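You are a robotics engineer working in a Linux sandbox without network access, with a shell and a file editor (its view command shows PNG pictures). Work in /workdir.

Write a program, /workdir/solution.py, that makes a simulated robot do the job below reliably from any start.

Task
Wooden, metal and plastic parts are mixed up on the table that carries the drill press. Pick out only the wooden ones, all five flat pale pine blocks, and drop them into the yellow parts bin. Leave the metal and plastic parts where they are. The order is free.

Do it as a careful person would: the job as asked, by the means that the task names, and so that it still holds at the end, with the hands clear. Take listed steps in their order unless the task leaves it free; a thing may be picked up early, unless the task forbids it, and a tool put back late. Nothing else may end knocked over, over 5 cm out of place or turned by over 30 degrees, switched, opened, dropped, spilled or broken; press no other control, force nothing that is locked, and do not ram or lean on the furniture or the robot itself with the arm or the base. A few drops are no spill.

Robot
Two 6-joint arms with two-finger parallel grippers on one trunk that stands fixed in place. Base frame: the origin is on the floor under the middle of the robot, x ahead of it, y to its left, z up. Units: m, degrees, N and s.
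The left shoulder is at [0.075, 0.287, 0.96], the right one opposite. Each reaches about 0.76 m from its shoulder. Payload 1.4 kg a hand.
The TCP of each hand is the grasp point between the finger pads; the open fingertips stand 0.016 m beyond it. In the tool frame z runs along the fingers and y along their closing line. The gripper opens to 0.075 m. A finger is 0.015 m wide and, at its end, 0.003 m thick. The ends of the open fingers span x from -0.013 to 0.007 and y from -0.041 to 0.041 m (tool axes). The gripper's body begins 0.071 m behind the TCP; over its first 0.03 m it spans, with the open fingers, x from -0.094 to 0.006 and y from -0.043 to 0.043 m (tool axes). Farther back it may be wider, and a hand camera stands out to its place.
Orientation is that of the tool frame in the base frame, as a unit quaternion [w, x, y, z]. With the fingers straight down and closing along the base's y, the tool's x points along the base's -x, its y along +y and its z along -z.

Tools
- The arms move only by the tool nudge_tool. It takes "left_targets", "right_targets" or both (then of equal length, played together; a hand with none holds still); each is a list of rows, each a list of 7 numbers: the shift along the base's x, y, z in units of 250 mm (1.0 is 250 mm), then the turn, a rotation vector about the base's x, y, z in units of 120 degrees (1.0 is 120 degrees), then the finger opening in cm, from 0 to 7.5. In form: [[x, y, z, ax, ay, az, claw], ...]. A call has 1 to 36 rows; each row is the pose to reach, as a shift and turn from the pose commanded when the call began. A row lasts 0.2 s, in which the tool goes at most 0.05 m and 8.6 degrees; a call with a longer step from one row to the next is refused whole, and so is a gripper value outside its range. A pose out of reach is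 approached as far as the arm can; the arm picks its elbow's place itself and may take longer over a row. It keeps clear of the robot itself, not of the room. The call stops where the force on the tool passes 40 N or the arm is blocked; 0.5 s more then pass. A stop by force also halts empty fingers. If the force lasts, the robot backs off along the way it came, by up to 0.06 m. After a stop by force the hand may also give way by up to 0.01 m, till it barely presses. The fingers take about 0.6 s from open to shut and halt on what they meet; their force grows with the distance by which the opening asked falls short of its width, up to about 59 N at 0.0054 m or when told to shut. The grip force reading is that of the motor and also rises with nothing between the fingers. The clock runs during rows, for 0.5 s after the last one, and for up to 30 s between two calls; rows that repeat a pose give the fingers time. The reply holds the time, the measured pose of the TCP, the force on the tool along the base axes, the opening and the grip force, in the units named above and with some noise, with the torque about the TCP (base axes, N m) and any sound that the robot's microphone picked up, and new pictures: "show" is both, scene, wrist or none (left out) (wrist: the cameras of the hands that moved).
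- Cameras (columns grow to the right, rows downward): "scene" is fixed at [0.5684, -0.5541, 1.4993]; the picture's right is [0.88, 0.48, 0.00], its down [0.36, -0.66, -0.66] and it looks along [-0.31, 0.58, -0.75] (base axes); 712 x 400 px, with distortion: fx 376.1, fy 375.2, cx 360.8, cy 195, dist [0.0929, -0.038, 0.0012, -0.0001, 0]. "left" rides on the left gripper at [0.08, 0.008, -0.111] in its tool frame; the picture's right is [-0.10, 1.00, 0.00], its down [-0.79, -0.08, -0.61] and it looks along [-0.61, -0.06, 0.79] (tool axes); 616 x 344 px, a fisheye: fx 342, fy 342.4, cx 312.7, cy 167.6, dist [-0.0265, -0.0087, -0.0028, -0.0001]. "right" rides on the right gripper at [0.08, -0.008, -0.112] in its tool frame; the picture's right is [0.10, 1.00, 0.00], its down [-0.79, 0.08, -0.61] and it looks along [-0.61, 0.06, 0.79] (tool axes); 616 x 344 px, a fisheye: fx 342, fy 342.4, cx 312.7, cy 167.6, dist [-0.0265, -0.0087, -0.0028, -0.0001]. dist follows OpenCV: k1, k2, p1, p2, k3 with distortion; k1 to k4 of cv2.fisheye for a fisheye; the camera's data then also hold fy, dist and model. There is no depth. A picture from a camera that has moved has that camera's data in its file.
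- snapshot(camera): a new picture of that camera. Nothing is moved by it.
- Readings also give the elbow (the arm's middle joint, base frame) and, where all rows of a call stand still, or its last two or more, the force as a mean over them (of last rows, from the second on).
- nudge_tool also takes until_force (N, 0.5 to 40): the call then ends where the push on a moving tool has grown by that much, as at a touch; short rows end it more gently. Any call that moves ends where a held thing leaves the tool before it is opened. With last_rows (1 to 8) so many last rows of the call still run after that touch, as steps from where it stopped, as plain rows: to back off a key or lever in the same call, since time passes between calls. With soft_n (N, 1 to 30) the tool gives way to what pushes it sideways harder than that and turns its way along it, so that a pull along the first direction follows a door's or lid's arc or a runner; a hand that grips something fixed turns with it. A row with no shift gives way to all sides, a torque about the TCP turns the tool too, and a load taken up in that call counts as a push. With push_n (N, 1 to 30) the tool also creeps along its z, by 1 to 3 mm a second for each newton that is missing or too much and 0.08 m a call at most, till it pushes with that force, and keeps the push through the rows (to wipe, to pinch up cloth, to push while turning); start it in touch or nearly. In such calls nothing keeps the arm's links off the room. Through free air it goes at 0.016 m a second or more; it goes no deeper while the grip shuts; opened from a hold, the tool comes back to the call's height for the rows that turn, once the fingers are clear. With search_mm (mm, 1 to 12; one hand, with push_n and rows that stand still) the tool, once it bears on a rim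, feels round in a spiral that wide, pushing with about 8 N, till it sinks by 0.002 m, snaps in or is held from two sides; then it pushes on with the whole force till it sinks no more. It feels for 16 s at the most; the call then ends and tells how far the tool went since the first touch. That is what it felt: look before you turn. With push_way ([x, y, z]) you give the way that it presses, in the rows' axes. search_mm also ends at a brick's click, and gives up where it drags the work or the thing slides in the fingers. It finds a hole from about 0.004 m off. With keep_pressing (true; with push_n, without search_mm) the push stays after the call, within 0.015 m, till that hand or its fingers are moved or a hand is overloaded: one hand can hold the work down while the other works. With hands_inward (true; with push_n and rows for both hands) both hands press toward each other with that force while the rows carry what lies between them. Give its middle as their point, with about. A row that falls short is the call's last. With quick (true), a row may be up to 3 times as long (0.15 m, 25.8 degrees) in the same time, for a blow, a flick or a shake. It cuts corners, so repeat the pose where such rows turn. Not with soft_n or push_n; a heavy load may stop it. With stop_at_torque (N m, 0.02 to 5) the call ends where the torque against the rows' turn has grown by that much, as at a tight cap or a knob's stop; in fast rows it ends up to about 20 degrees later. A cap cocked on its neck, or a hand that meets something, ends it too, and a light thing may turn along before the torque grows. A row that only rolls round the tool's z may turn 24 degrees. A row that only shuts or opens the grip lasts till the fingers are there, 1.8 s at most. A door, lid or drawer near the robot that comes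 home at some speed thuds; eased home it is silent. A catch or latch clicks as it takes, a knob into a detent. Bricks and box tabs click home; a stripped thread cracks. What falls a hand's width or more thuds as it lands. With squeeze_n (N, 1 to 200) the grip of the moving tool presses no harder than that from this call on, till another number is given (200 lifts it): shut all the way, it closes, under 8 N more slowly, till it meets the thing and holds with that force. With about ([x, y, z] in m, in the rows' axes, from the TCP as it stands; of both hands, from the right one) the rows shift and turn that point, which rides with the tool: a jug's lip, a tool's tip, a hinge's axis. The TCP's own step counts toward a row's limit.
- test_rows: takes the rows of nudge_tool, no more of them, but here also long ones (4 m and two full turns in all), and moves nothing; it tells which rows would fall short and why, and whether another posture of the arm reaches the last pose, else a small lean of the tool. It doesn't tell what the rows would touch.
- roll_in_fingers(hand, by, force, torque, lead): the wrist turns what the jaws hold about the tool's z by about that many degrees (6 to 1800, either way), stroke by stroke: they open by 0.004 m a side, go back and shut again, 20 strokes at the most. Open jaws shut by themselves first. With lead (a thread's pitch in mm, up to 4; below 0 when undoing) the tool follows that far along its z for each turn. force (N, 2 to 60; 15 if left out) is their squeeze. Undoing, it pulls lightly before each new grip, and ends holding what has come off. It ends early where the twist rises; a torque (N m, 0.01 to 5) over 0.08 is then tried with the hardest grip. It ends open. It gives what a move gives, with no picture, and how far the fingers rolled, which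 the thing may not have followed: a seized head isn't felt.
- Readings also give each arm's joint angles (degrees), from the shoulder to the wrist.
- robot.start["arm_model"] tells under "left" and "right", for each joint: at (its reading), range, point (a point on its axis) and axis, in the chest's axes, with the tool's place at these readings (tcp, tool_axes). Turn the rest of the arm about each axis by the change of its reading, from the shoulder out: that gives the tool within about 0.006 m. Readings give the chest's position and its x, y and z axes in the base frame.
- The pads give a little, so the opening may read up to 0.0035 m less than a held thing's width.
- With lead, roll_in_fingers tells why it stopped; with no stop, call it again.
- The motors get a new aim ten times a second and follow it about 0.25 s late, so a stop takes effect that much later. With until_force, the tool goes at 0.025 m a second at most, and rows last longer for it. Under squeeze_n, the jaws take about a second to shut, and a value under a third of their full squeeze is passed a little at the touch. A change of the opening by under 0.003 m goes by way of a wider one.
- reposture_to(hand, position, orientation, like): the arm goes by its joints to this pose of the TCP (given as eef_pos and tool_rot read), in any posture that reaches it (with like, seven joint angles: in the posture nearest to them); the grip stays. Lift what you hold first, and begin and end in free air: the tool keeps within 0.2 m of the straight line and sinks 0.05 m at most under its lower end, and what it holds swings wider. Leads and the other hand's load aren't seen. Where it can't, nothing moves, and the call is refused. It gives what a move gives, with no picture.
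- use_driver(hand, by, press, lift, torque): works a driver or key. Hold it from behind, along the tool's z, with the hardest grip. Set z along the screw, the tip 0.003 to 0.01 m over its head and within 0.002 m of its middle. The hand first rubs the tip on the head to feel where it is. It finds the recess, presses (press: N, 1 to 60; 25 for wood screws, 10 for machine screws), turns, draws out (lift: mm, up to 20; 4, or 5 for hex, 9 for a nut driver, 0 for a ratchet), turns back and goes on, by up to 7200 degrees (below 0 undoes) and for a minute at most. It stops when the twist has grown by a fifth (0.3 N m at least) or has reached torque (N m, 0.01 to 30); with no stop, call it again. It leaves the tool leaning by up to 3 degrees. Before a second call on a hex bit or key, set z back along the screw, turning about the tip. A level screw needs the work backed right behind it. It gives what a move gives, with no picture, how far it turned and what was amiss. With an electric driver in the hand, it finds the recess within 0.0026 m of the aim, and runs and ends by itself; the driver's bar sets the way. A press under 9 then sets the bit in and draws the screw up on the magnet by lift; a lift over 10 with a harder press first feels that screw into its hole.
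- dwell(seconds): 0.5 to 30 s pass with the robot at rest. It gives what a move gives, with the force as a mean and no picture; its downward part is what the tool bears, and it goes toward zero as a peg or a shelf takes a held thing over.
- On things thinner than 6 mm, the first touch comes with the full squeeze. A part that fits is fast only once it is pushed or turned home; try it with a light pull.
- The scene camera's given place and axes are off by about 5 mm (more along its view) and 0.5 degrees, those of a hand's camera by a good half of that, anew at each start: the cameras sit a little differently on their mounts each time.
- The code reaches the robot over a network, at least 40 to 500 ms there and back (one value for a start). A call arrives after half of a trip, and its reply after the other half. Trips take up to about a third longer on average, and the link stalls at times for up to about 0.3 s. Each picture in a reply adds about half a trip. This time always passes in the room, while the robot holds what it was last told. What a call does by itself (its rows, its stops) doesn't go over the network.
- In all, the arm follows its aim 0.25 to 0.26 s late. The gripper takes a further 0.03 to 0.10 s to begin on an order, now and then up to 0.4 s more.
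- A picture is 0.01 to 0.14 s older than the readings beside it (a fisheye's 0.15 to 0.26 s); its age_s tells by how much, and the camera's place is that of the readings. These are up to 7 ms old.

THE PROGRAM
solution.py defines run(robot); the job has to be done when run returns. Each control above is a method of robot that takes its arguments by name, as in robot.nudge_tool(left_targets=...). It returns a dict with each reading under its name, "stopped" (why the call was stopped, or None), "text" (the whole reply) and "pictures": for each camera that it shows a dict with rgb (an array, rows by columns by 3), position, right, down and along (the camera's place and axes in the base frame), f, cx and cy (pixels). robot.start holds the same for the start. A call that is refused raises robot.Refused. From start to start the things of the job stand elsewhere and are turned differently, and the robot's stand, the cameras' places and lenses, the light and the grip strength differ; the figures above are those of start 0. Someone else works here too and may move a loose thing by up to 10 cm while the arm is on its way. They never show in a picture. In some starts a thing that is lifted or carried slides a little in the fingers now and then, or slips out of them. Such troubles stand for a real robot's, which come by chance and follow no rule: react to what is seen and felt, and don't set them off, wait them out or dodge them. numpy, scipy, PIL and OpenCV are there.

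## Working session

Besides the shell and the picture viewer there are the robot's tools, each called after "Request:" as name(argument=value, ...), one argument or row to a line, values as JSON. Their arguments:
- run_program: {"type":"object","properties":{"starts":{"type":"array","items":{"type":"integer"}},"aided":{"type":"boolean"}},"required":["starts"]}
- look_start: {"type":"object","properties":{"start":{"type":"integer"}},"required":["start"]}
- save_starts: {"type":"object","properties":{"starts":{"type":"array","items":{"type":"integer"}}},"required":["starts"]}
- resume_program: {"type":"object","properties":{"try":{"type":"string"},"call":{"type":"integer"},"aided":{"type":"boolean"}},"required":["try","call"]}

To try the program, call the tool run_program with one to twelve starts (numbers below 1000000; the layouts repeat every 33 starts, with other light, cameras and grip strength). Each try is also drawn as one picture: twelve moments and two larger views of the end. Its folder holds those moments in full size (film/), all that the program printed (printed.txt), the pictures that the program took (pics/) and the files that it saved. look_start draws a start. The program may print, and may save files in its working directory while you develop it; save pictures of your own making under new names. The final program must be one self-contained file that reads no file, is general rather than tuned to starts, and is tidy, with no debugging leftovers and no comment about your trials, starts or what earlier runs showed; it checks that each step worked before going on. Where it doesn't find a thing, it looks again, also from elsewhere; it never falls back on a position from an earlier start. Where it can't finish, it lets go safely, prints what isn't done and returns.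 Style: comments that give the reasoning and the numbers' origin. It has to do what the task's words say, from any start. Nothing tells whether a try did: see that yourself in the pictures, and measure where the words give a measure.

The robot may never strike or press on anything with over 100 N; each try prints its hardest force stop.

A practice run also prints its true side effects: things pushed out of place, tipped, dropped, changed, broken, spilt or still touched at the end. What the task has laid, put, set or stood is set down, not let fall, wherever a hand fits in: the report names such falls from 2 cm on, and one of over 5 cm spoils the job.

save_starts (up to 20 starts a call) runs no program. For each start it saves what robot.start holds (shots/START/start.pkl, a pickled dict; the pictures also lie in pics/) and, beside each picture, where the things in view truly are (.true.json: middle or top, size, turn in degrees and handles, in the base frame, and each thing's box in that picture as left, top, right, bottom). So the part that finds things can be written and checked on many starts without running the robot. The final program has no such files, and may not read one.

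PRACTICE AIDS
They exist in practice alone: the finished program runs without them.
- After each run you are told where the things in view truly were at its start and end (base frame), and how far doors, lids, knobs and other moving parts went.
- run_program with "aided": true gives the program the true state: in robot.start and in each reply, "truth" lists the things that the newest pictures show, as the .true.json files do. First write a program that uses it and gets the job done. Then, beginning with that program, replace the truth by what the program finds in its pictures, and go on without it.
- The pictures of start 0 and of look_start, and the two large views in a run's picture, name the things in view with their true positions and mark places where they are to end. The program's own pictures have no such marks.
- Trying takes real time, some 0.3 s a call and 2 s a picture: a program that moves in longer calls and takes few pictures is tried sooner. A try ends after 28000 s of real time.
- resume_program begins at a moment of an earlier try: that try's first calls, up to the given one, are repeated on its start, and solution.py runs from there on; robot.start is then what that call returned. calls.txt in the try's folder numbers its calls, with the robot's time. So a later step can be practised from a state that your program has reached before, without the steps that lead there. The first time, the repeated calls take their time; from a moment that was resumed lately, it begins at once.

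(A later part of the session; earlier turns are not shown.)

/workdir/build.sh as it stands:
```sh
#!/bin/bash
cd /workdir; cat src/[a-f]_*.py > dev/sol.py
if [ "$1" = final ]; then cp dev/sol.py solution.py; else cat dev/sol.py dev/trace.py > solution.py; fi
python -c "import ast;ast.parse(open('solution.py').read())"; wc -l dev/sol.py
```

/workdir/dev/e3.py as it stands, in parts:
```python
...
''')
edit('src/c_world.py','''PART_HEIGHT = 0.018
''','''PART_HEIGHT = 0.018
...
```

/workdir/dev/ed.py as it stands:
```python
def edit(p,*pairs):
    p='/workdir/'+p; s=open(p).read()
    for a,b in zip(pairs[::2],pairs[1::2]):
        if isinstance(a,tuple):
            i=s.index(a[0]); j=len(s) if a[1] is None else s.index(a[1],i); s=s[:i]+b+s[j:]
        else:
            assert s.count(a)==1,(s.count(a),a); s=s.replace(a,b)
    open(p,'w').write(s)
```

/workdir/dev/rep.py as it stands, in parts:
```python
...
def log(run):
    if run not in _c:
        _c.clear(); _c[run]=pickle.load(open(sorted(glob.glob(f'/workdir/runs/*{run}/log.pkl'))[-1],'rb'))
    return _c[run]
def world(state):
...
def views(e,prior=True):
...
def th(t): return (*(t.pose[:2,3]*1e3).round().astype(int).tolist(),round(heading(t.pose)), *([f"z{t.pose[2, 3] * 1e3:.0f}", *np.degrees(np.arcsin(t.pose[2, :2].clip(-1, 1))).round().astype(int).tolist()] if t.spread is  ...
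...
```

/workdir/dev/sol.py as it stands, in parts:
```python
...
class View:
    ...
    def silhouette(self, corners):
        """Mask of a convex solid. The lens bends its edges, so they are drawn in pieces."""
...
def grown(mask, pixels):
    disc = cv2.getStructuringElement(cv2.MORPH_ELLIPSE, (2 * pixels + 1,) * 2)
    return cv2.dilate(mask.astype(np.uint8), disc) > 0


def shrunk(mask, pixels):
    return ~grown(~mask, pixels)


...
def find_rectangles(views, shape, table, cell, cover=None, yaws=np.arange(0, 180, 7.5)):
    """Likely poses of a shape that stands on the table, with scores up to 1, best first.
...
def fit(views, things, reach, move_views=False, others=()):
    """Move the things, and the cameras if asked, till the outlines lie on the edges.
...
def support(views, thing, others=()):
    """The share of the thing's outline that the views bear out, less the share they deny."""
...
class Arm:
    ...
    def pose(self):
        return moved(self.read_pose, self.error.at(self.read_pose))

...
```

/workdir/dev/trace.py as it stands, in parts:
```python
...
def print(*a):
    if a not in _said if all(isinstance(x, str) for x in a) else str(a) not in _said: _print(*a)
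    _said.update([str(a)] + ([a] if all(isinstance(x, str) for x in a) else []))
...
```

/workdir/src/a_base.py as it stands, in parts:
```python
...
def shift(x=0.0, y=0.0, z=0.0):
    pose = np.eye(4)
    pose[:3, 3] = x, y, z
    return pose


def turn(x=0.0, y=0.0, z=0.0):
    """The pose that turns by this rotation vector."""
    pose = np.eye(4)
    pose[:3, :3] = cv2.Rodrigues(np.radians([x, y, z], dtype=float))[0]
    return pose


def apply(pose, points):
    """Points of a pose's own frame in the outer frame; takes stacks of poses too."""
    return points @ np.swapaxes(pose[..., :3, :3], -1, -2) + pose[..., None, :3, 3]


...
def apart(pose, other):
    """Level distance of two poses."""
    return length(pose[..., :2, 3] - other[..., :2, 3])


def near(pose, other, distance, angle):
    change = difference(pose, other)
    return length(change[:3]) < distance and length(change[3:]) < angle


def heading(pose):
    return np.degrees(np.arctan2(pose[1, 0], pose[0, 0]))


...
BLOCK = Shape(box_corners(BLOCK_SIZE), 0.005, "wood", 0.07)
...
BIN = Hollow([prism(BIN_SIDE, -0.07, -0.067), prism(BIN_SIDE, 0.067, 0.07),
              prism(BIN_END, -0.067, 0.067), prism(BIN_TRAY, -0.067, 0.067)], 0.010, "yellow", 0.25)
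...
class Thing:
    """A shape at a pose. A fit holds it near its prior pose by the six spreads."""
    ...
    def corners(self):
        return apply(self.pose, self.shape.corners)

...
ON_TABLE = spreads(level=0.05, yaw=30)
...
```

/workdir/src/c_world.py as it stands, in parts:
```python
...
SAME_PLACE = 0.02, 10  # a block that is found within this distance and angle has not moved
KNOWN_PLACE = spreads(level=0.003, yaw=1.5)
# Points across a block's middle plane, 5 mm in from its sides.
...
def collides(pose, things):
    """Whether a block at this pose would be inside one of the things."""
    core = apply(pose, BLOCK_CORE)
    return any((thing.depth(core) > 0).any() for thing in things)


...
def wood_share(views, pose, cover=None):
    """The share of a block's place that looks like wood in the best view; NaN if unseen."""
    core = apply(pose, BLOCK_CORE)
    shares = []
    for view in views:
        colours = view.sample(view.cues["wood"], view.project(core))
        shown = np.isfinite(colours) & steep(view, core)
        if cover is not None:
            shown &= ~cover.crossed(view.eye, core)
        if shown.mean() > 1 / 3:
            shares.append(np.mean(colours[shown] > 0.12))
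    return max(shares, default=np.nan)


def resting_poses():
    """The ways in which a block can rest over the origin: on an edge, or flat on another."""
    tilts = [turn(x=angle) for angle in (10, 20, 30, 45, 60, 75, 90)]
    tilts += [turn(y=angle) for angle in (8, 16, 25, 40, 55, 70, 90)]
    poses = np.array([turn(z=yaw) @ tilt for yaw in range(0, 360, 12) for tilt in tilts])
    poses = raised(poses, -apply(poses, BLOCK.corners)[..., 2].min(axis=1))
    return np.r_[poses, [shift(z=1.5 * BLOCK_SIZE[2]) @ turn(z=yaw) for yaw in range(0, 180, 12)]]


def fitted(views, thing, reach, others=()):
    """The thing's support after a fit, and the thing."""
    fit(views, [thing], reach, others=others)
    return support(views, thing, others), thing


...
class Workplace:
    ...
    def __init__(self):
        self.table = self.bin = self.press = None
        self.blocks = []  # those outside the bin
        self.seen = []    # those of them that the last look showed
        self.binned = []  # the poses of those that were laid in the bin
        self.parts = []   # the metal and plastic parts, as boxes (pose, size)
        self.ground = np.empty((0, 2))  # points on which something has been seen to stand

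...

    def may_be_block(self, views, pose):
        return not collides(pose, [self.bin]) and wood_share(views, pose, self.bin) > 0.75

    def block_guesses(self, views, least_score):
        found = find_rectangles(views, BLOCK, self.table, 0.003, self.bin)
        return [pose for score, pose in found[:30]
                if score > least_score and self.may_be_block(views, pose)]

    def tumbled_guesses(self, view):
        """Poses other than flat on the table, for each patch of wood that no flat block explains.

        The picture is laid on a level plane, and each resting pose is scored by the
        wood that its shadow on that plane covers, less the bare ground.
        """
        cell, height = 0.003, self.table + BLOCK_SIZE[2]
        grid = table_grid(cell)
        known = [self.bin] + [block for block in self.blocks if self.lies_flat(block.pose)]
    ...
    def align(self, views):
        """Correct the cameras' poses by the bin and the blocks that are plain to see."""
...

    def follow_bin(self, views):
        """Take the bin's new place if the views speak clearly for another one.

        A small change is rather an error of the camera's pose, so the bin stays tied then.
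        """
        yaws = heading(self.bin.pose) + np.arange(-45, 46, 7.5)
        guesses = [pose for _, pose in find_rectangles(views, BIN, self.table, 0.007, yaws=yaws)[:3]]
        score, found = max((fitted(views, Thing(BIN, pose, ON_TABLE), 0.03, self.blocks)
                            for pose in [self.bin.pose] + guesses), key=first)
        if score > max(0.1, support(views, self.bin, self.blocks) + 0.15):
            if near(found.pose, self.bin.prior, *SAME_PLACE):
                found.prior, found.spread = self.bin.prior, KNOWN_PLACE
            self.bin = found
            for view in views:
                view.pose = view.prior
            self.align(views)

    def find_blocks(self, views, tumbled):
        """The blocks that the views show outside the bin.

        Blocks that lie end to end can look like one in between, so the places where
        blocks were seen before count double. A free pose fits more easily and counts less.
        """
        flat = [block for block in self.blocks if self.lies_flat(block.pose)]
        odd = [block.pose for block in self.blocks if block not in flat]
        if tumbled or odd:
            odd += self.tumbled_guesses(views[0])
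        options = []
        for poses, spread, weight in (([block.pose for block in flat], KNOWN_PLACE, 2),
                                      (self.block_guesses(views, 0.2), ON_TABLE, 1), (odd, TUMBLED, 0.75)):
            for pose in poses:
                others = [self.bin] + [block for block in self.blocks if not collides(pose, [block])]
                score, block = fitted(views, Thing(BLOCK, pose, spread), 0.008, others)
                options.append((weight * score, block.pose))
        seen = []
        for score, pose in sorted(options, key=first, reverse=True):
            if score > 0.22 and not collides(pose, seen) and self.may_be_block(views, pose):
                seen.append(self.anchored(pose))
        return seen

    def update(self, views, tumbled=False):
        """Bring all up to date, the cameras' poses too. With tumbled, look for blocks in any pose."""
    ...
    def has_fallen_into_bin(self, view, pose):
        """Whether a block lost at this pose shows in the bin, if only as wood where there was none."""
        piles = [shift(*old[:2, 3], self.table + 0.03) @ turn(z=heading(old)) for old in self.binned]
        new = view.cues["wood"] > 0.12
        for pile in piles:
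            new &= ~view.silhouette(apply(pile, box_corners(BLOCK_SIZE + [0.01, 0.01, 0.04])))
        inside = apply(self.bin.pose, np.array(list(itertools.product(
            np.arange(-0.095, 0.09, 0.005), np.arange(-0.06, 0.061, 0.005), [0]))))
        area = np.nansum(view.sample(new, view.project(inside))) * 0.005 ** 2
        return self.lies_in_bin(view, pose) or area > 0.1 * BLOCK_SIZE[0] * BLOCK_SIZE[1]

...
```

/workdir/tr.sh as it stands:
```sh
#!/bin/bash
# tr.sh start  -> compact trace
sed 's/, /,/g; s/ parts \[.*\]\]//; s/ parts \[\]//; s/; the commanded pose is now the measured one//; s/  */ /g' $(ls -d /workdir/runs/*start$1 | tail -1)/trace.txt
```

View /workdir/pics/z.png

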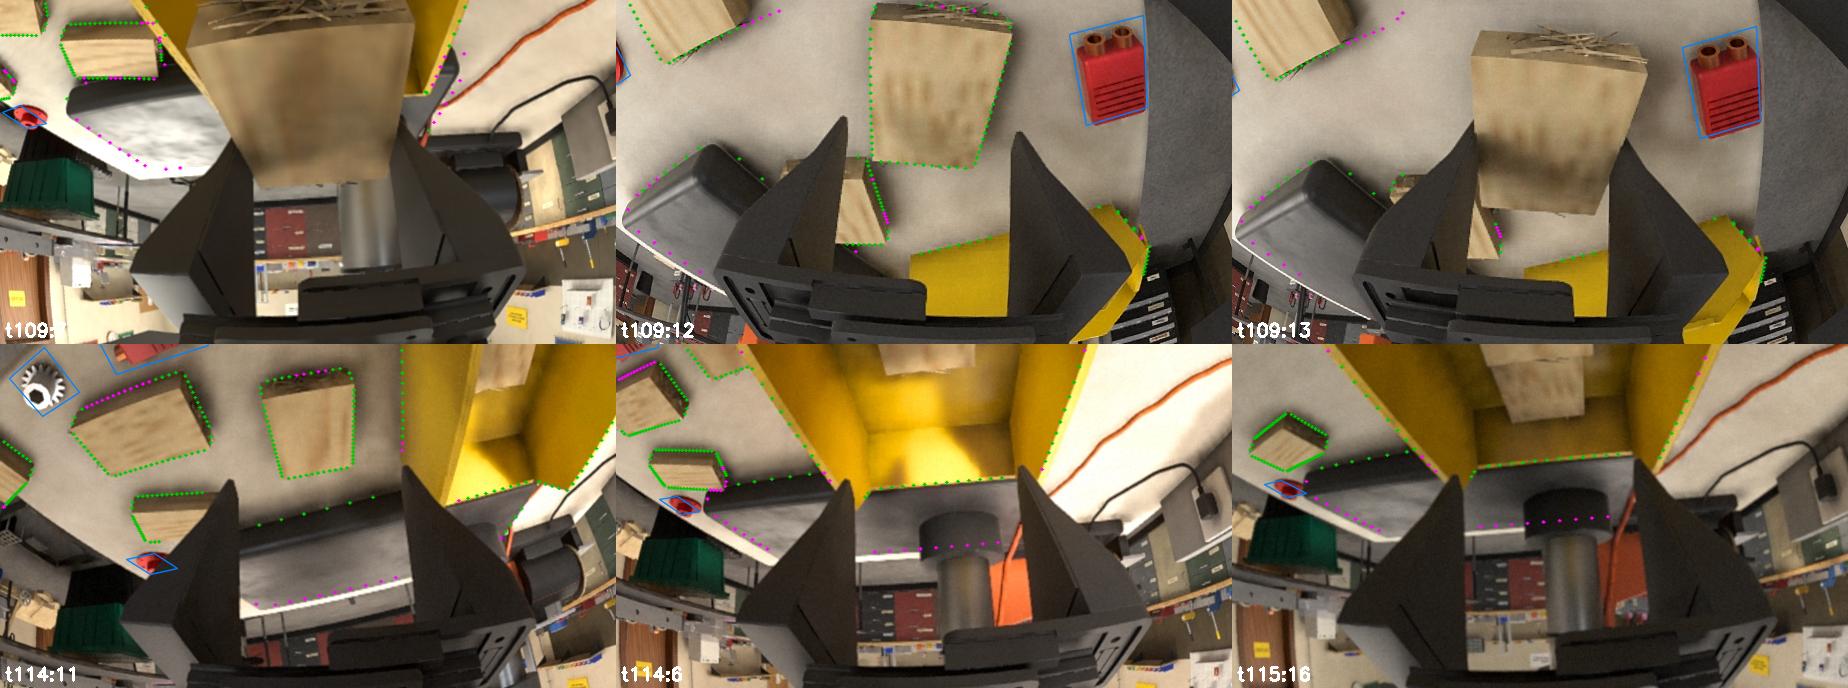

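```bash
cd /workdir/dev && export OPENBLAS_NUM_THREADS=1; ls ../runs/*/log.pkl; cat > t_binstat.py <<'E'
from rep import *
def iou(v,b):
    s=v.silhouette(b.corners()); ok=~v.hidden
    y=v.is_yellow&ok; wood=(v.cues['wood']>0.12)&~y
    s&=ok&~wood
    return (s&y).sum(), (s&~y).sum(), (y&~s).sum()
for run in sys.argv[1:]:
    for k,e in enumerate(log(run)):
        if len(e['views'])>1: continue
        w=world(e['after']);V=views(e,False);v=V[0]
        a,b,c=iou(v,w.bin)
        over=apart(v.pose,w.bin.pose)<0.1 and v.pose[2,3]<.9
        print(run,k,'held' if e['views'][0].get('held') is not None else '    ','OVER' if over else '    ',f'sup {support(V,w.bin,w.blocks):.2f} both {a} sil_only {b} yellow_only {c} iou {a/(a+b+c+1):.2f}')
E
python t_binstat.py t99 t133 t103 t104 t105 t101 t106 t109 t114 t115 > /tmp/bs.txt; grep "held OVER" /tmp/bs.txt; echo; awk '$NF<0.75' /tmp/bs.txt | grep -v "both 0 sil_only 0" | head -70
```

```text
../runs/002_start0/log.pkl
../runs/003_start7/log.pkl
../runs/006_start3/log.pkl
../runs/007_start100/log.pkl
../runs/007_start102/log.pkl
../runs/008_start101/log.pkl
../runs/008_start103/log.pkl
../runs/008_start104/log.pkl
../runs/008_start105/log.pkl
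../runs/008_start133/log.pkl
../runs/008_start99/log.pkl
../runs/011_start0/log.pkl
../runs/012_start106/log.pkl
../runs/012_start109/log.pkl
../runs/012_start114/log.pkl
../runs/012_start115/log.pkl
t99 6 held OVER sup 0.16 both 15489 sil_only 17 yellow_only 19 iou 1.00
t99 11 held OVER sup 0.25 both 15089 sil_only 40 yellow_only 74 iou 0.99
t99 16 held OVER sup 0.31 both 16854 sil_only 216 yellow_only 11 iou 0.99
t99 26 held OVER sup 0.28 both 12128 sil_only 295 yellow_only 36 iou 0.97
t99 36 held OVER sup 0.16 both 15162 sil_only 61 yellow_only 15 iou 0.99
t133 6 held OVER sup 0.22 both 28268 sil_only 40 yellow_only 37 iou 1.00
t133 20 held OVER sup 0.31 both 17217 sil_only 99 yellow_only 540 iou 0.96
t133 30 held OVER sup 0.31 both 18120 sil_only 56 yellow_only 328 iou 0.98
t133 47 held OVER sup 0.23 both 14769 sil_only 672 yellow_only 109 iou 0.95
t133 57 held OVER sup 0.24 both 17512 sil_only 112 yellow_only 131 iou 0.99
t103 6 held OVER sup 0.06 both 21677 sil_only 29 yellow_only 58 iou 1.00
t103 17 held OVER sup 0.10 both 16544 sil_only 138 yellow_only 799 iou 0.95
t103 24 held OVER sup 0.06 both 14599 sil_only 24 yellow_only 529 iou 0.96
t103 34 held OVER sup 0.21 both 11502 sil_only 121 yellow_only 1202 iou 0.90
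t103 44 held OVER sup 0.10 both 15080 sil_only 63 yellow_only 225 iou 0.98
t104 6 held OVER sup 0.00 both 25321 sil_only 10 yellow_only 593 iou 0.98
t104 13 held OVER sup 0.28 both 20375 sil_only 78 yellow_only 24 iou 0.99
t104 23 held OVER sup 0.11 both 15078 sil_only 83 yellow_only 0 iou 0.99
t104 33 held OVER sup 0.28 both 13503 sil_only 514 yellow_only 17 iou 0.96
t104 43 held OVER sup 0.15 both 20123 sil_only 123 yellow_only 6 iou 0.99
t105 6 held OVER sup 0.00 both 17977 sil_only 58 yellow_only 608 iou 0.96
t105 11 held OVER sup 0.18 both 12120 sil_only 44 yellow_only 215 iou 0.98
t105 16 held OVER sup 0.10 both 17161 sil_only 279 yellow_only 519 iou 0.96
t105 21 held OVER sup 0.17 both 17853 sil_only 195 yellow_only 191 iou 0.98
t105 31 held OVER sup 0.12 both 12762 sil_only 83 yellow_only 141 iou 0.98
t101 9 held OVER sup 0.09 both 9318 sil_only 14 yellow_only 556 iou 0.94
t101 39 held OVER sup 0.26 both 16895 sil_only 13 yellow_only 232 iou 0.99
t101 44 held OVER sup 0.11 both 14952 sil_only 52 yellow_only 239 iou 0.98
t101 64 held OVER sup 0.22 both 14754 sil_only 51 yellow_only 113 iou 0.99
t106 5 held OVER sup 0.29 both 25931 sil_only 83 yellow_only 64 iou 0.99
t106 12 held OVER sup 0.00 both 0 sil_only 22197 yellow_only 42 iou 0.00
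t106 19 held OVER sup 0.24 both 23647 sil_only 528 yellow_only 28 iou 0.98
t106 24 held OVER sup 0.17 both 10908 sil_only 156 yellow_only 49 iou 0.98
t106 33 held OVER sup 0.19 both 13800 sil_only 107 yellow_only 803 iou 0.94
t106 42 held OVER sup 0.28 both 13865 sil_only 470 yellow_only 74 iou 0.96
t109 7 held OVER sup 0.07 both 3309 sil_only 15 yellow_only 508 iou 0.86
t109 24 held OVER sup 0.33 both 18178 sil_only 220 yellow_only 644 iou 0.95
t109 33 held OVER sup 0.23 both 15489 sil_only 62 yellow_only 598 iou 0.96
t109 42 held OVER sup 0.24 both 11019 sil_only 181 yellow_only 548 iou 0.94
t109 53 held OVER sup 0.26 both 9112 sil_only 66 yellow_only 807 iou 0.91
t114 5 held OVER sup 0.18 both 17988 sil_only 24 yellow_only 839 iou 0.95
t114 14 held OVER sup 0.15 both 14151 sil_only 74 yellow_only 105 iou 0.99
t114 19 held OVER sup 0.12 both 9853 sil_only 18 yellow_only 600 iou 0.94
t114 28 held OVER sup 0.23 both 13334 sil_only 221 yellow_only 151 iou 0.97
t114 37 held OVER sup 0.16 both 15017 sil_only 497 yellow_only 1121 iou 0.90
t115 5 held OVER sup 0.12 both 16002 sil_only 3 yellow_only 943 iou 0.94
t115 10 held OVER sup 0.19 both 6617 sil_only 96 yellow_only 257 iou 0.95
t115 15 held OVER sup 0.07 both 5380 sil_only 70 yellow_only 766 iou 0.87
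t115 22 held OVER sup 0.19 both 11667 sil_only 91 yellow_only 478 iou 0.95
t115 27 held OVER sup 0.15 both 25382 sil_only 424 yellow_only 1311 iou 0.94

t133 34 held      sup 0.11 both 781 sil_only 31 yellow_only 244 iou 0.74
t104 10           sup 0.01 both 129 sil_only 0 yellow_only 183 iou 0.41
t105 8           sup 0.12 both 7273 sil_only 2541 yellow_only 382 iou 0.71
t101 11           sup 0.03 both 101 sil_only 214 yellow_only 383 iou 0.14
t101 12           sup 0.15 both 4341 sil_only 2306 yellow_only 309 iou 0.62
t101 15           sup 0.15 both 4918 sil_only 2541 yellow_only 91 iou 0.65
t101 17           sup 0.14 both 3987 sil_only 2194 yellow_only 70 iou 0.64
t101 19           sup 0.17 both 4288 sil_only 2164 yellow_only 56 iou 0.66
t101 21           sup 0.14 both 4480 sil_only 2202 yellow_only 103 iou 0.66
t101 73           sup 0.10 both 2258 sil_only 10 yellow_only 8505 iou 0.21
t101 74           sup 0.00 both 4583 sil_only 724 yellow_only 29574 iou 0.13
t101 75           sup 0.00 both 5299 sil_only 987 yellow_only 29073 iou 0.15
t101 76           sup 0.00 both 6150 sil_only 1460 yellow_only 28232 iou 0.17
t101 77           sup 0.00 both 6119 sil_only 1492 yellow_only 28158 iou 0.17
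t101 78           sup 0.00 both 6192 sil_only 1529 yellow_only 28206 iou 0.17
t106 8           sup 0.00 both 2 sil_only 0 yellow_only 1563 iou 0.00
t106 11 held      sup 0.32 both 6059 sil_only 34 yellow_only 11619 iou 0.34
t106 12 held OVER sup 0.00 both 0 sil_only 22197 yellow_only 42 iou 0.00
t106 13      OVER sup 0.00 both 0 sil_only 40666 yellow_only 0 iou 0.00
t106 14      OVER sup 0.00 both 128 sil_only 35576 yellow_only 1832 iou 0.00
t106 30           sup 0.00 both 0 sil_only 10 yellow_only 0 iou 0.00
```

```bash
cd /workdir/dev && export OPENBLAS_NUM_THREADS=1; python rep.py old t101:12,72,73,74 t106:8 t105:8
```

```text
(no output)
```

View /workdir/pics/z.png

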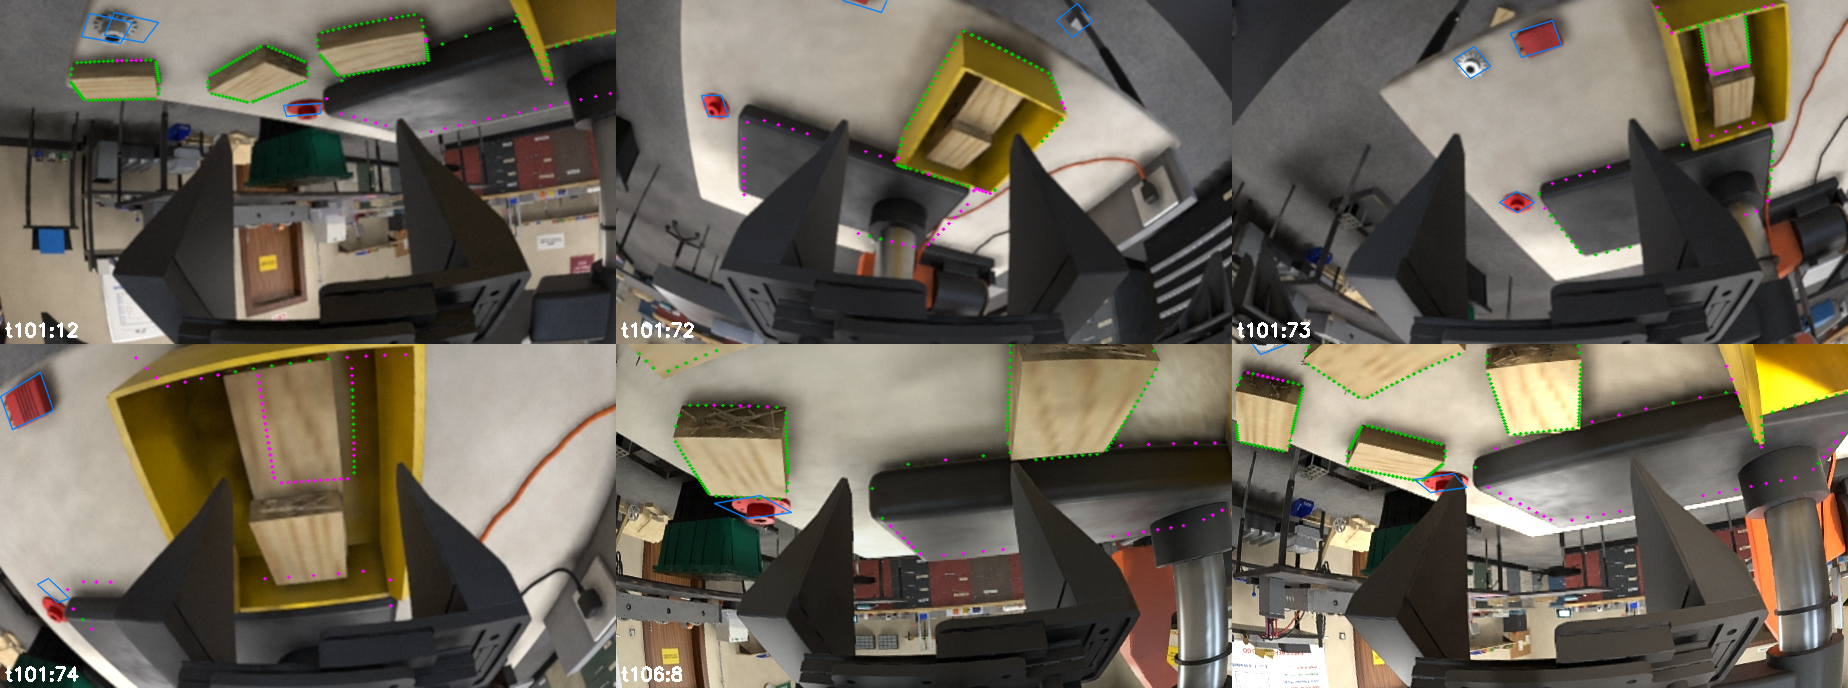

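```bash
cd /workdir/dev && export OPENBLAS_NUM_THREADS=1; cp -r ../src ../src_v3; cat > /tmp/e.py <<'E'
from ed import edit
edit('src/c_world.py',
'''def resting_poses():''',
'''def bin_overlap(views, pose):
    """How well a bin at this pose covers just what is yellow, from 0 to 1; NaN if too little shows.

    A bin in its right place gets 0.85 or more. Wood, which may lie in it, does not count.
    """
    both = either = 0
    for view in views:
        covered = np.any([view.silhouette(apply(pose, piece.corners)) for piece in BIN.pieces], axis=0)
        counted = ~view.hidden & (view.cues["wood"] < WOOD_COLOUR)
        yellow = grown(shrunk(view.is_yellow, 2), 2)
        both += np.sum(counted & covered & yellow)
        either += np.sum(counted & (covered | yellow))
    return both / either if either > 3000 else np.nan


def resting_poses():''',
'''shares.append(np.mean(colours[shown] > 0.12))''','''shares.append(np.mean(colours[shown] > WOOD_COLOUR))''',
'''new = view.cues["wood"] > 0.12''','''new = view.cues["wood"] > WOOD_COLOUR''',
'''KNOWN_PLACE = spreads''','''WOOD_COLOUR = 0.12     # of the wood cue: midway between the table and the palest pine
KNOWN_PLACE = spreads''',
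'''        self.blocks = []  # those outside''','''        self.bin_is_sure = True  # whether it was in its place when that was last in view
        self.blocks = []  # those outside''',
('    def may_be_block','    def tumbled_guesses'),
'''    def block_guesses(self, views, least_score):
        found = find_rectangles(views, BLOCK, self.table, 0.003, self.bin)
        return [pose for score, pose in found[:30] if score > least_score
                and not collides(pose, [self.bin]) and wood_share(views, pose, self.bin) > 0.75]

''',
'''            if score > 0.22 and not collides(pose, seen) and self.may_be_block(views, pose):
''','''            if not (score < 0.22 or collides(pose, seen + [self.bin])
                    or wood_share(views, pose, self.bin) < 0.75):
''',
('    def follow_bin','    def find_blocks'),
'''    def follow_bin(self, views):
        """Take the bin's new place if the views speak clearly for another one.

        The farther off that place is, the better it has to fit. A small change is
        rather an error of the camera's pose, so the bin stays tied to its old place then.
        """
        def merit(borne_out, thing):
            overlap = bin_overlap(views, thing.pose)
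            return overlap + borne_out / 3 - apart(thing.pose, self.bin.pose) if overlap > 0.8 else 0

        yaws = heading(self.bin.pose) + np.arange(-45, 46, 7.5)
        guesses = [pose for _, pose in find_rectangles(views, BIN, self.table, 0.007, yaws=yaws)[:3]]
        options = [fitted(views, Thing(BIN, pose, ON_TABLE), 0.03, self.blocks)
                   for pose in [self.bin.pose] + guesses]
        score, found = max(((merit(*option), option[1]) for option in options), key=first)
        if score > merit(support(views, self.bin, self.blocks), self.bin) + 0.05:
            if near(found.pose, self.bin.prior, *SAME_PLACE):
                found.prior, found.spread = self.bin.prior, KNOWN_PLACE
            self.bin = found
            for view in views:
                view.pose = view.prior
            self.align(views)
        if (overlap := bin_overlap(views, self.bin.pose)) > 0.8 or overlap < 0.5:
            self.bin_is_sure = overlap > 0.8

''')
E
python /tmp/e.py 2>&1 || PYTHONPATH=. python /tmp/e.py; cd ..; ./build.sh; cd dev; cat > t_bin.py <<'E'
"""Replay all logged looks as they were, and with the bin's former place shifted (as if it had been moved)."""
from rep import *
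rng=np.random.default_rng(1)
for run in sys.argv[2:]:
    for k,e in enumerate(log(run)):
        if len(e['views'])>1 or (run=='t101' and k>73) or (run=='t106' and 11<k<16): continue
        w=world(e['state']);V=views(e);w.bin_is_sure=None
        ref=w.bin.pose; old=list(w.blocks)
        over=apart(V[0].pose,ref)<0.1 and V[0].pose[2,3]<.9; held=e['views'][0].get('held') is not None
        tag=f"{run} {k} {'held' if held else '-'} {'OVER' if over else '-'}"
        if sys.argv[1]=='same':
            w.update(V)
            new=[th(b) for b in w.seen if not any(apart(b.pose,o.pose)<0.012 for o in old)]
            print(tag,f'moved {apart(w.bin.pose,ref)*1e3:.0f} sure {w.bin_is_sure} overlap {bin_overlap(V,w.bin.pose):.2f} seen {len(w.seen)} n {len(old)} {len(w.blocks)}',new or '',flush=True)
        elif over and held or k%4==0:
            for i in range(4 if over and held else 1):
                w=world(e['state']);V=views(e);w.bin_is_sure=None
                d=rng.uniform(.03,.1);a=rng.uniform(0,2*np.pi)
                w.bin.pose=shift(d*np.cos(a),d*np.sin(a))@ref@turn(z=rng.uniform(-10,10))
                w.update(V)
                print(tag,f'shift {d*1e3:.0f} err {apart(w.bin.pose,ref)*1e3:.0f} sure {w.bin_is_sure} overlap {bin_overlap(V,w.bin.pose):.2f}',flush=True)
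E
(python t_bin.py same t99 t133 t103 t104 t105 > /tmp/s1.txt &  python t_bin.py same t101 t106 t109 t114 t115 > /tmp/s2.txt; wait); cat /tmp/s[12].txt > /tmp/s.txt; wc -l /tmp/s.txt; awk '$6>7 || $8=="False" || ($10<0.85 && $10!="nan") || NF>15' /tmp/s.txt; grep "held OVER" /tmp/s.txt | grep -v True
```

```text
Traceback (most recent call last):
  File "/tmp/e.py", line 1, in <module>
    from ed import edit
ModuleNotFoundError: No module named 'ed'
1698 dev/sol.py
469 /tmp/s.txt
t133 10 - - moved 0 sure None overlap nan seen 4 n 3 4 [(430, -71, 83)]
t133 12 - - moved 1 sure True overlap 0.99 seen 4 n 3 4 [(516, -86, 89)]
t133 41 - - moved 0 sure None overlap nan seen 1 n 1 1 [(387, -195, 6)]
t133 42 - - moved 2 sure True overlap 0.99 seen 2 n 1 2 [(438, -2, 15)]
t103 6 held OVER moved 0 sure True overlap 1.00 seen 4 n 4 4 [(483, -295, 13)]
t104 9 - - moved 0 sure None overlap nan seen 4 n 4 4 [(401, -31, 88)]
t105 9 - - moved 138 sure True overlap 0.92 seen 3 n 4 4 
t105 11 held OVER moved 1 sure True overlap 0.99 seen 1 n 3 3 [(500, -239, 113)]
t105 13 - - moved 0 sure None overlap nan seen 3 n 3 3 [(473, -241, 24)]
t105 16 held OVER moved 2 sure True overlap 0.97 seen 1 n 2 2 [(475, -239, 26)]
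t101 12 - - moved 2 sure True overlap 0.93 seen 3 n 4 4 [(533, -66, 66)]
t101 14 - - moved 1 sure True overlap 0.97 seen 3 n 3 3 [(534, -66, 65)]
t101 16 - - moved 0 sure True overlap 0.99 seen 3 n 3 3 [(536, -68, 63)]
t101 18 - - moved 0 sure True overlap 0.99 seen 3 n 3 3 [(530, -68, 63)]
t101 20 - - moved 1 sure True overlap 0.99 seen 3 n 3 3 [(530, -69, 61)]
t101 22 - - moved 3 sure True overlap 0.99 seen 3 n 3 3 [(471, -71, 62)]
t101 27 - - moved 26 sure True overlap 0.99 seen 2 n 3 3 
t101 40 - OVER moved 2 sure True overlap 0.98 seen 1 n 1 2 [(405, -5, 39)]
t101 46 - - moved 11 sure True overlap 0.99 seen 1 n 1 1 
t101 53 - - moved 1 sure True overlap 0.97 seen 1 n 0 1 [(426, -33, 19)]
t101 57 - - moved 0 sure None overlap nan seen 1 n 1 1 [(424, -37, 20)]
t101 58 - - moved 1 sure True overlap 0.98 seen 1 n 1 1 [(410, -52, 19)]
t101 60 - - moved 44 sure True overlap 0.96 seen 2 n 1 2 [(416, -14, 20), (857, 189, 15)]
t101 67 - - moved 25 sure True overlap 0.97 seen 0 n 0 0 
t101 71 - - moved 22 sure True overlap 0.98 seen 0 n 0 0 
t101 73 - - moved 78 sure True overlap 0.92 seen 0 n 0 0 
t106 8 - - moved 0 sure None overlap nan seen 3 n 4 4 [(456, -63, 1)]
t109 9 - - moved 1 sure True overlap 0.97 seen 4 n 4 4 [(419, -154, 59)]
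t109 10 - - moved 0 sure True overlap 0.98 seen 4 n 3 4 [(420, -153, 60)]
t109 14 - - moved 1 sure True overlap 0.99 seen 3 n 4 4 [(497, -289, 78)]
t109 16 - - moved 1 sure True overlap 0.96 seen 3 n 4 4 [(441, -174, 20)]
t114 10 - - moved 1 sure True overlap 0.99 seen 3 n 4 4 [(500, 33, 174)]
t114 16 - - moved 0 sure None overlap nan seen 3 n 3 3 [(400, -249, 9)]
```

```bash
cd /workdir/dev && export OPENBLAS_NUM_THREADS=1; python rep.py new t105:9,11 t103:6 t101:27,60,67,71,73,46; ../tr.sh 101 | grep -E "look (2[5-8]|4[5-7]|59|6[0-9]|7[0-3]) " | sed 's/seen.*marks/marks/'; ../tr.sh 105 | grep -E "look (8|9|10|11) "; ../tr.sh 103 | grep -E "look (5|6|7) "
```

```text
t105 9 [(471, -241, 23), (458, -73, 160), (351, -128, 86)] kept [(330, -274, 111)] [(506, 168, 27), (651, 26, 90)]
t105 11 [(500, -239, 113)] kept [(350, -130, 86), (330, -274, 111)] [(374, 122, 12), (651, 26, 90)]
t103 6 [(489, -201, 0), (479, -81, 39), (362, -5, 177), (483, -295, 13)] kept [] [(420, 109, 0), (660, 23, 89)]
t101 27 [(430, -39, 40), (487, -186, 84)] kept [(356, -257, 23)] [(435, 143, 0), (702, 31, 90)]
t101 60 [(416, -14, 20), (857, 189, 15)] kept [] [(444, 173, 1), (702, 31, 90)]
t101 67 [] kept [] [(437, 164, -2), (702, 31, 90)]
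t101 71 [] kept [] [(430, 142, 0), (702, 31, 90)]
t101 73 [] kept [] [(481, 203, -1), (702, 31, 90)]
t101 46 [(358, -260, 24)] kept [] [(444, 149, 1), (702, 31, 90)]
 look 25 corr [-0.1 0. -0.7 0.2 0.2 0.2] marks [(433,141,0),(702,31,90)] held [ 3.6 -0. 16.3] -37
 look 26 corr [-0.3 1.2 0.1 0.4 -1.3 0.1] marks [(447,119,-13),(702,31,90)] held [ 3.3 -0.2 16.2] -37
 look 27 corr [-0.7 -0.3 2. -0.1 0.3 -0.3] marks [(436,144,0),(702,31,90)]
 look 28 corr [ 3.2 0.2 -2.9 -0.5 -5.8 0.2] marks [(435,142,0),(702,31,90)]
 look 45 corr [ 1.2 0.5 2.7 -0.4 -0.9 0.1] marks [(434,146,-1),(702,31,90)]
 look 46 corr [-0.3 1.5 0.9 -3.1 -0.8 -0.3] marks [(444,149,1),(702,31,90)]
 look 47 corr [-0.2 0.8 0.5 -0.1 0.1 0.2] marks [(445,148,1),(702,31,90)]
 look 59 corr [-4. -1.3 0.9 1. 0.7 -0.1] marks [(429,132,1),(702,31,90)]
 look 60 corr [-0.5 -0. 0.3 -0.2 1.3 0.3] marks [(444,173,1),(702,31,90)]
 look 61 corr [ 1.7 14.8 -8.6 -2.6 -1.4 -0.9] marks [(441,168,0),(702,31,90)]
 look 62 corr [-0.5 0.6 -1.2 -0.2 -0.5 -0. ] marks [(440,167,1),(702,31,90)]
 look 63 corr [ 0.1 0.2 -0. -0.1 -0.1 0. ] marks [(440,167,1),(702,31,90)] held [-2.8 0.2 10.2] -12
 look 64 corr [ 6.8 1. -1.7 2.8 -1.6 -0.2] marks [(438,166,1),(702,31,90)] held [-2.1 0.3 9.3] -11
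 look 65 corr [-1.9 0.3 0.6 -0. 1. 0.1] marks [(441,166,0),(702,31,90)]
 look 66 corr [ 0.5 0.1 -2.8 0.2 -0.9 -0.5] marks [(440,140,1),(702,31,90)]
 look 67 corr [-0.6 0.1 7. 0.4 -0.3 -0.1] marks [(437,164,-2),(702,31,90)]
 look 68 corr [ 0.3 3.8 0.5 3.1 -0.3 0.1] marks [(437,163,-1),(702,31,90)]
 look 69 corr [ 1.5 0.9 -3.8 -2. 1. -0.5] marks [(437,162,0),(702,31,90)]
 look 70 corr [-0. -0.5 -0.6 -1.2 0.2 -0.2] marks [(437,163,0),(702,31,90)]
 look 71 corr [ 0.1 0.3 3.6 -0.2 -2.3 0.2] marks [(431,143,0),(702,31,90)]
 look 72 corr [-0.3 -1.3 -0.4 0.1 -0.7 -0.5] marks [(432,143,0),(702,31,90)]
 look 73 corr [ 0.6 0.1 -4.2 -1.9 1.7 -0.3] marks [(248,168,1),(702,31,90)]
 look 8 corr [ 1.6 2.8 -5.6 1.2 -0.6 -0. ] seen [(471,-241,23),(458,-72,160),(330,-274,111),(350,-128,86)] kept [] marks [(376,122,12),(651,26,90)]
 look 9 corr [ 0.4 0.4 -1.7 0. 0.5 -0.2] seen [(471,-241,23),(458,-73,160),(351,-128,86)] kept [(330,-274,111)] marks [(376,122,12),(651,26,90)]
 look 10 corr [ 0.7 1. -0.2 -0.1 -0. -0. ] seen [(470,-243,24),(350,-130,86)] kept [(330,-274,111)] marks [(375,121,12),(651,26,90)] held [ 2.7 -0.1 11.5] -36
 look 11 corr [ 3.2 -2.7 1.7 -0.1 -1.1 0.7] seen [(500,-239,113)] kept [(350,-130,86),(330,-274,111)] marks [(374,122,12),(651,26,90)] held [ 2.7 -0.1 11.1] -36
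 look 5 corr [-0.7 0. -0.4 0.1 0.2 -0.1] seen [(489,-201,0),(480,-81,39),(493,-279,108)] kept [(363,-6,177)] marks [(420,109,1),(660,23,89)] held [-15.6 -0. 21.5] -24
 look 6 corr [ 1.3 -5. 0.5 -0.9 -2.3 0. ] seen [(489,-201,0),(479,-81,39),(362,-5,177),(483,-295,13)] kept [] marks [(420,109,0),(660,23,89)] held [-15.7 0.4 21.7] -23
 look 7 corr [ 0.4 -0. 0. 0.4 -0.5 -0.1] seen [(490,-201,0),(480,-81,38),(363,-5,177),(483,-294,13)] kept [] marks [(417,109,0),(660,23,89)]
```

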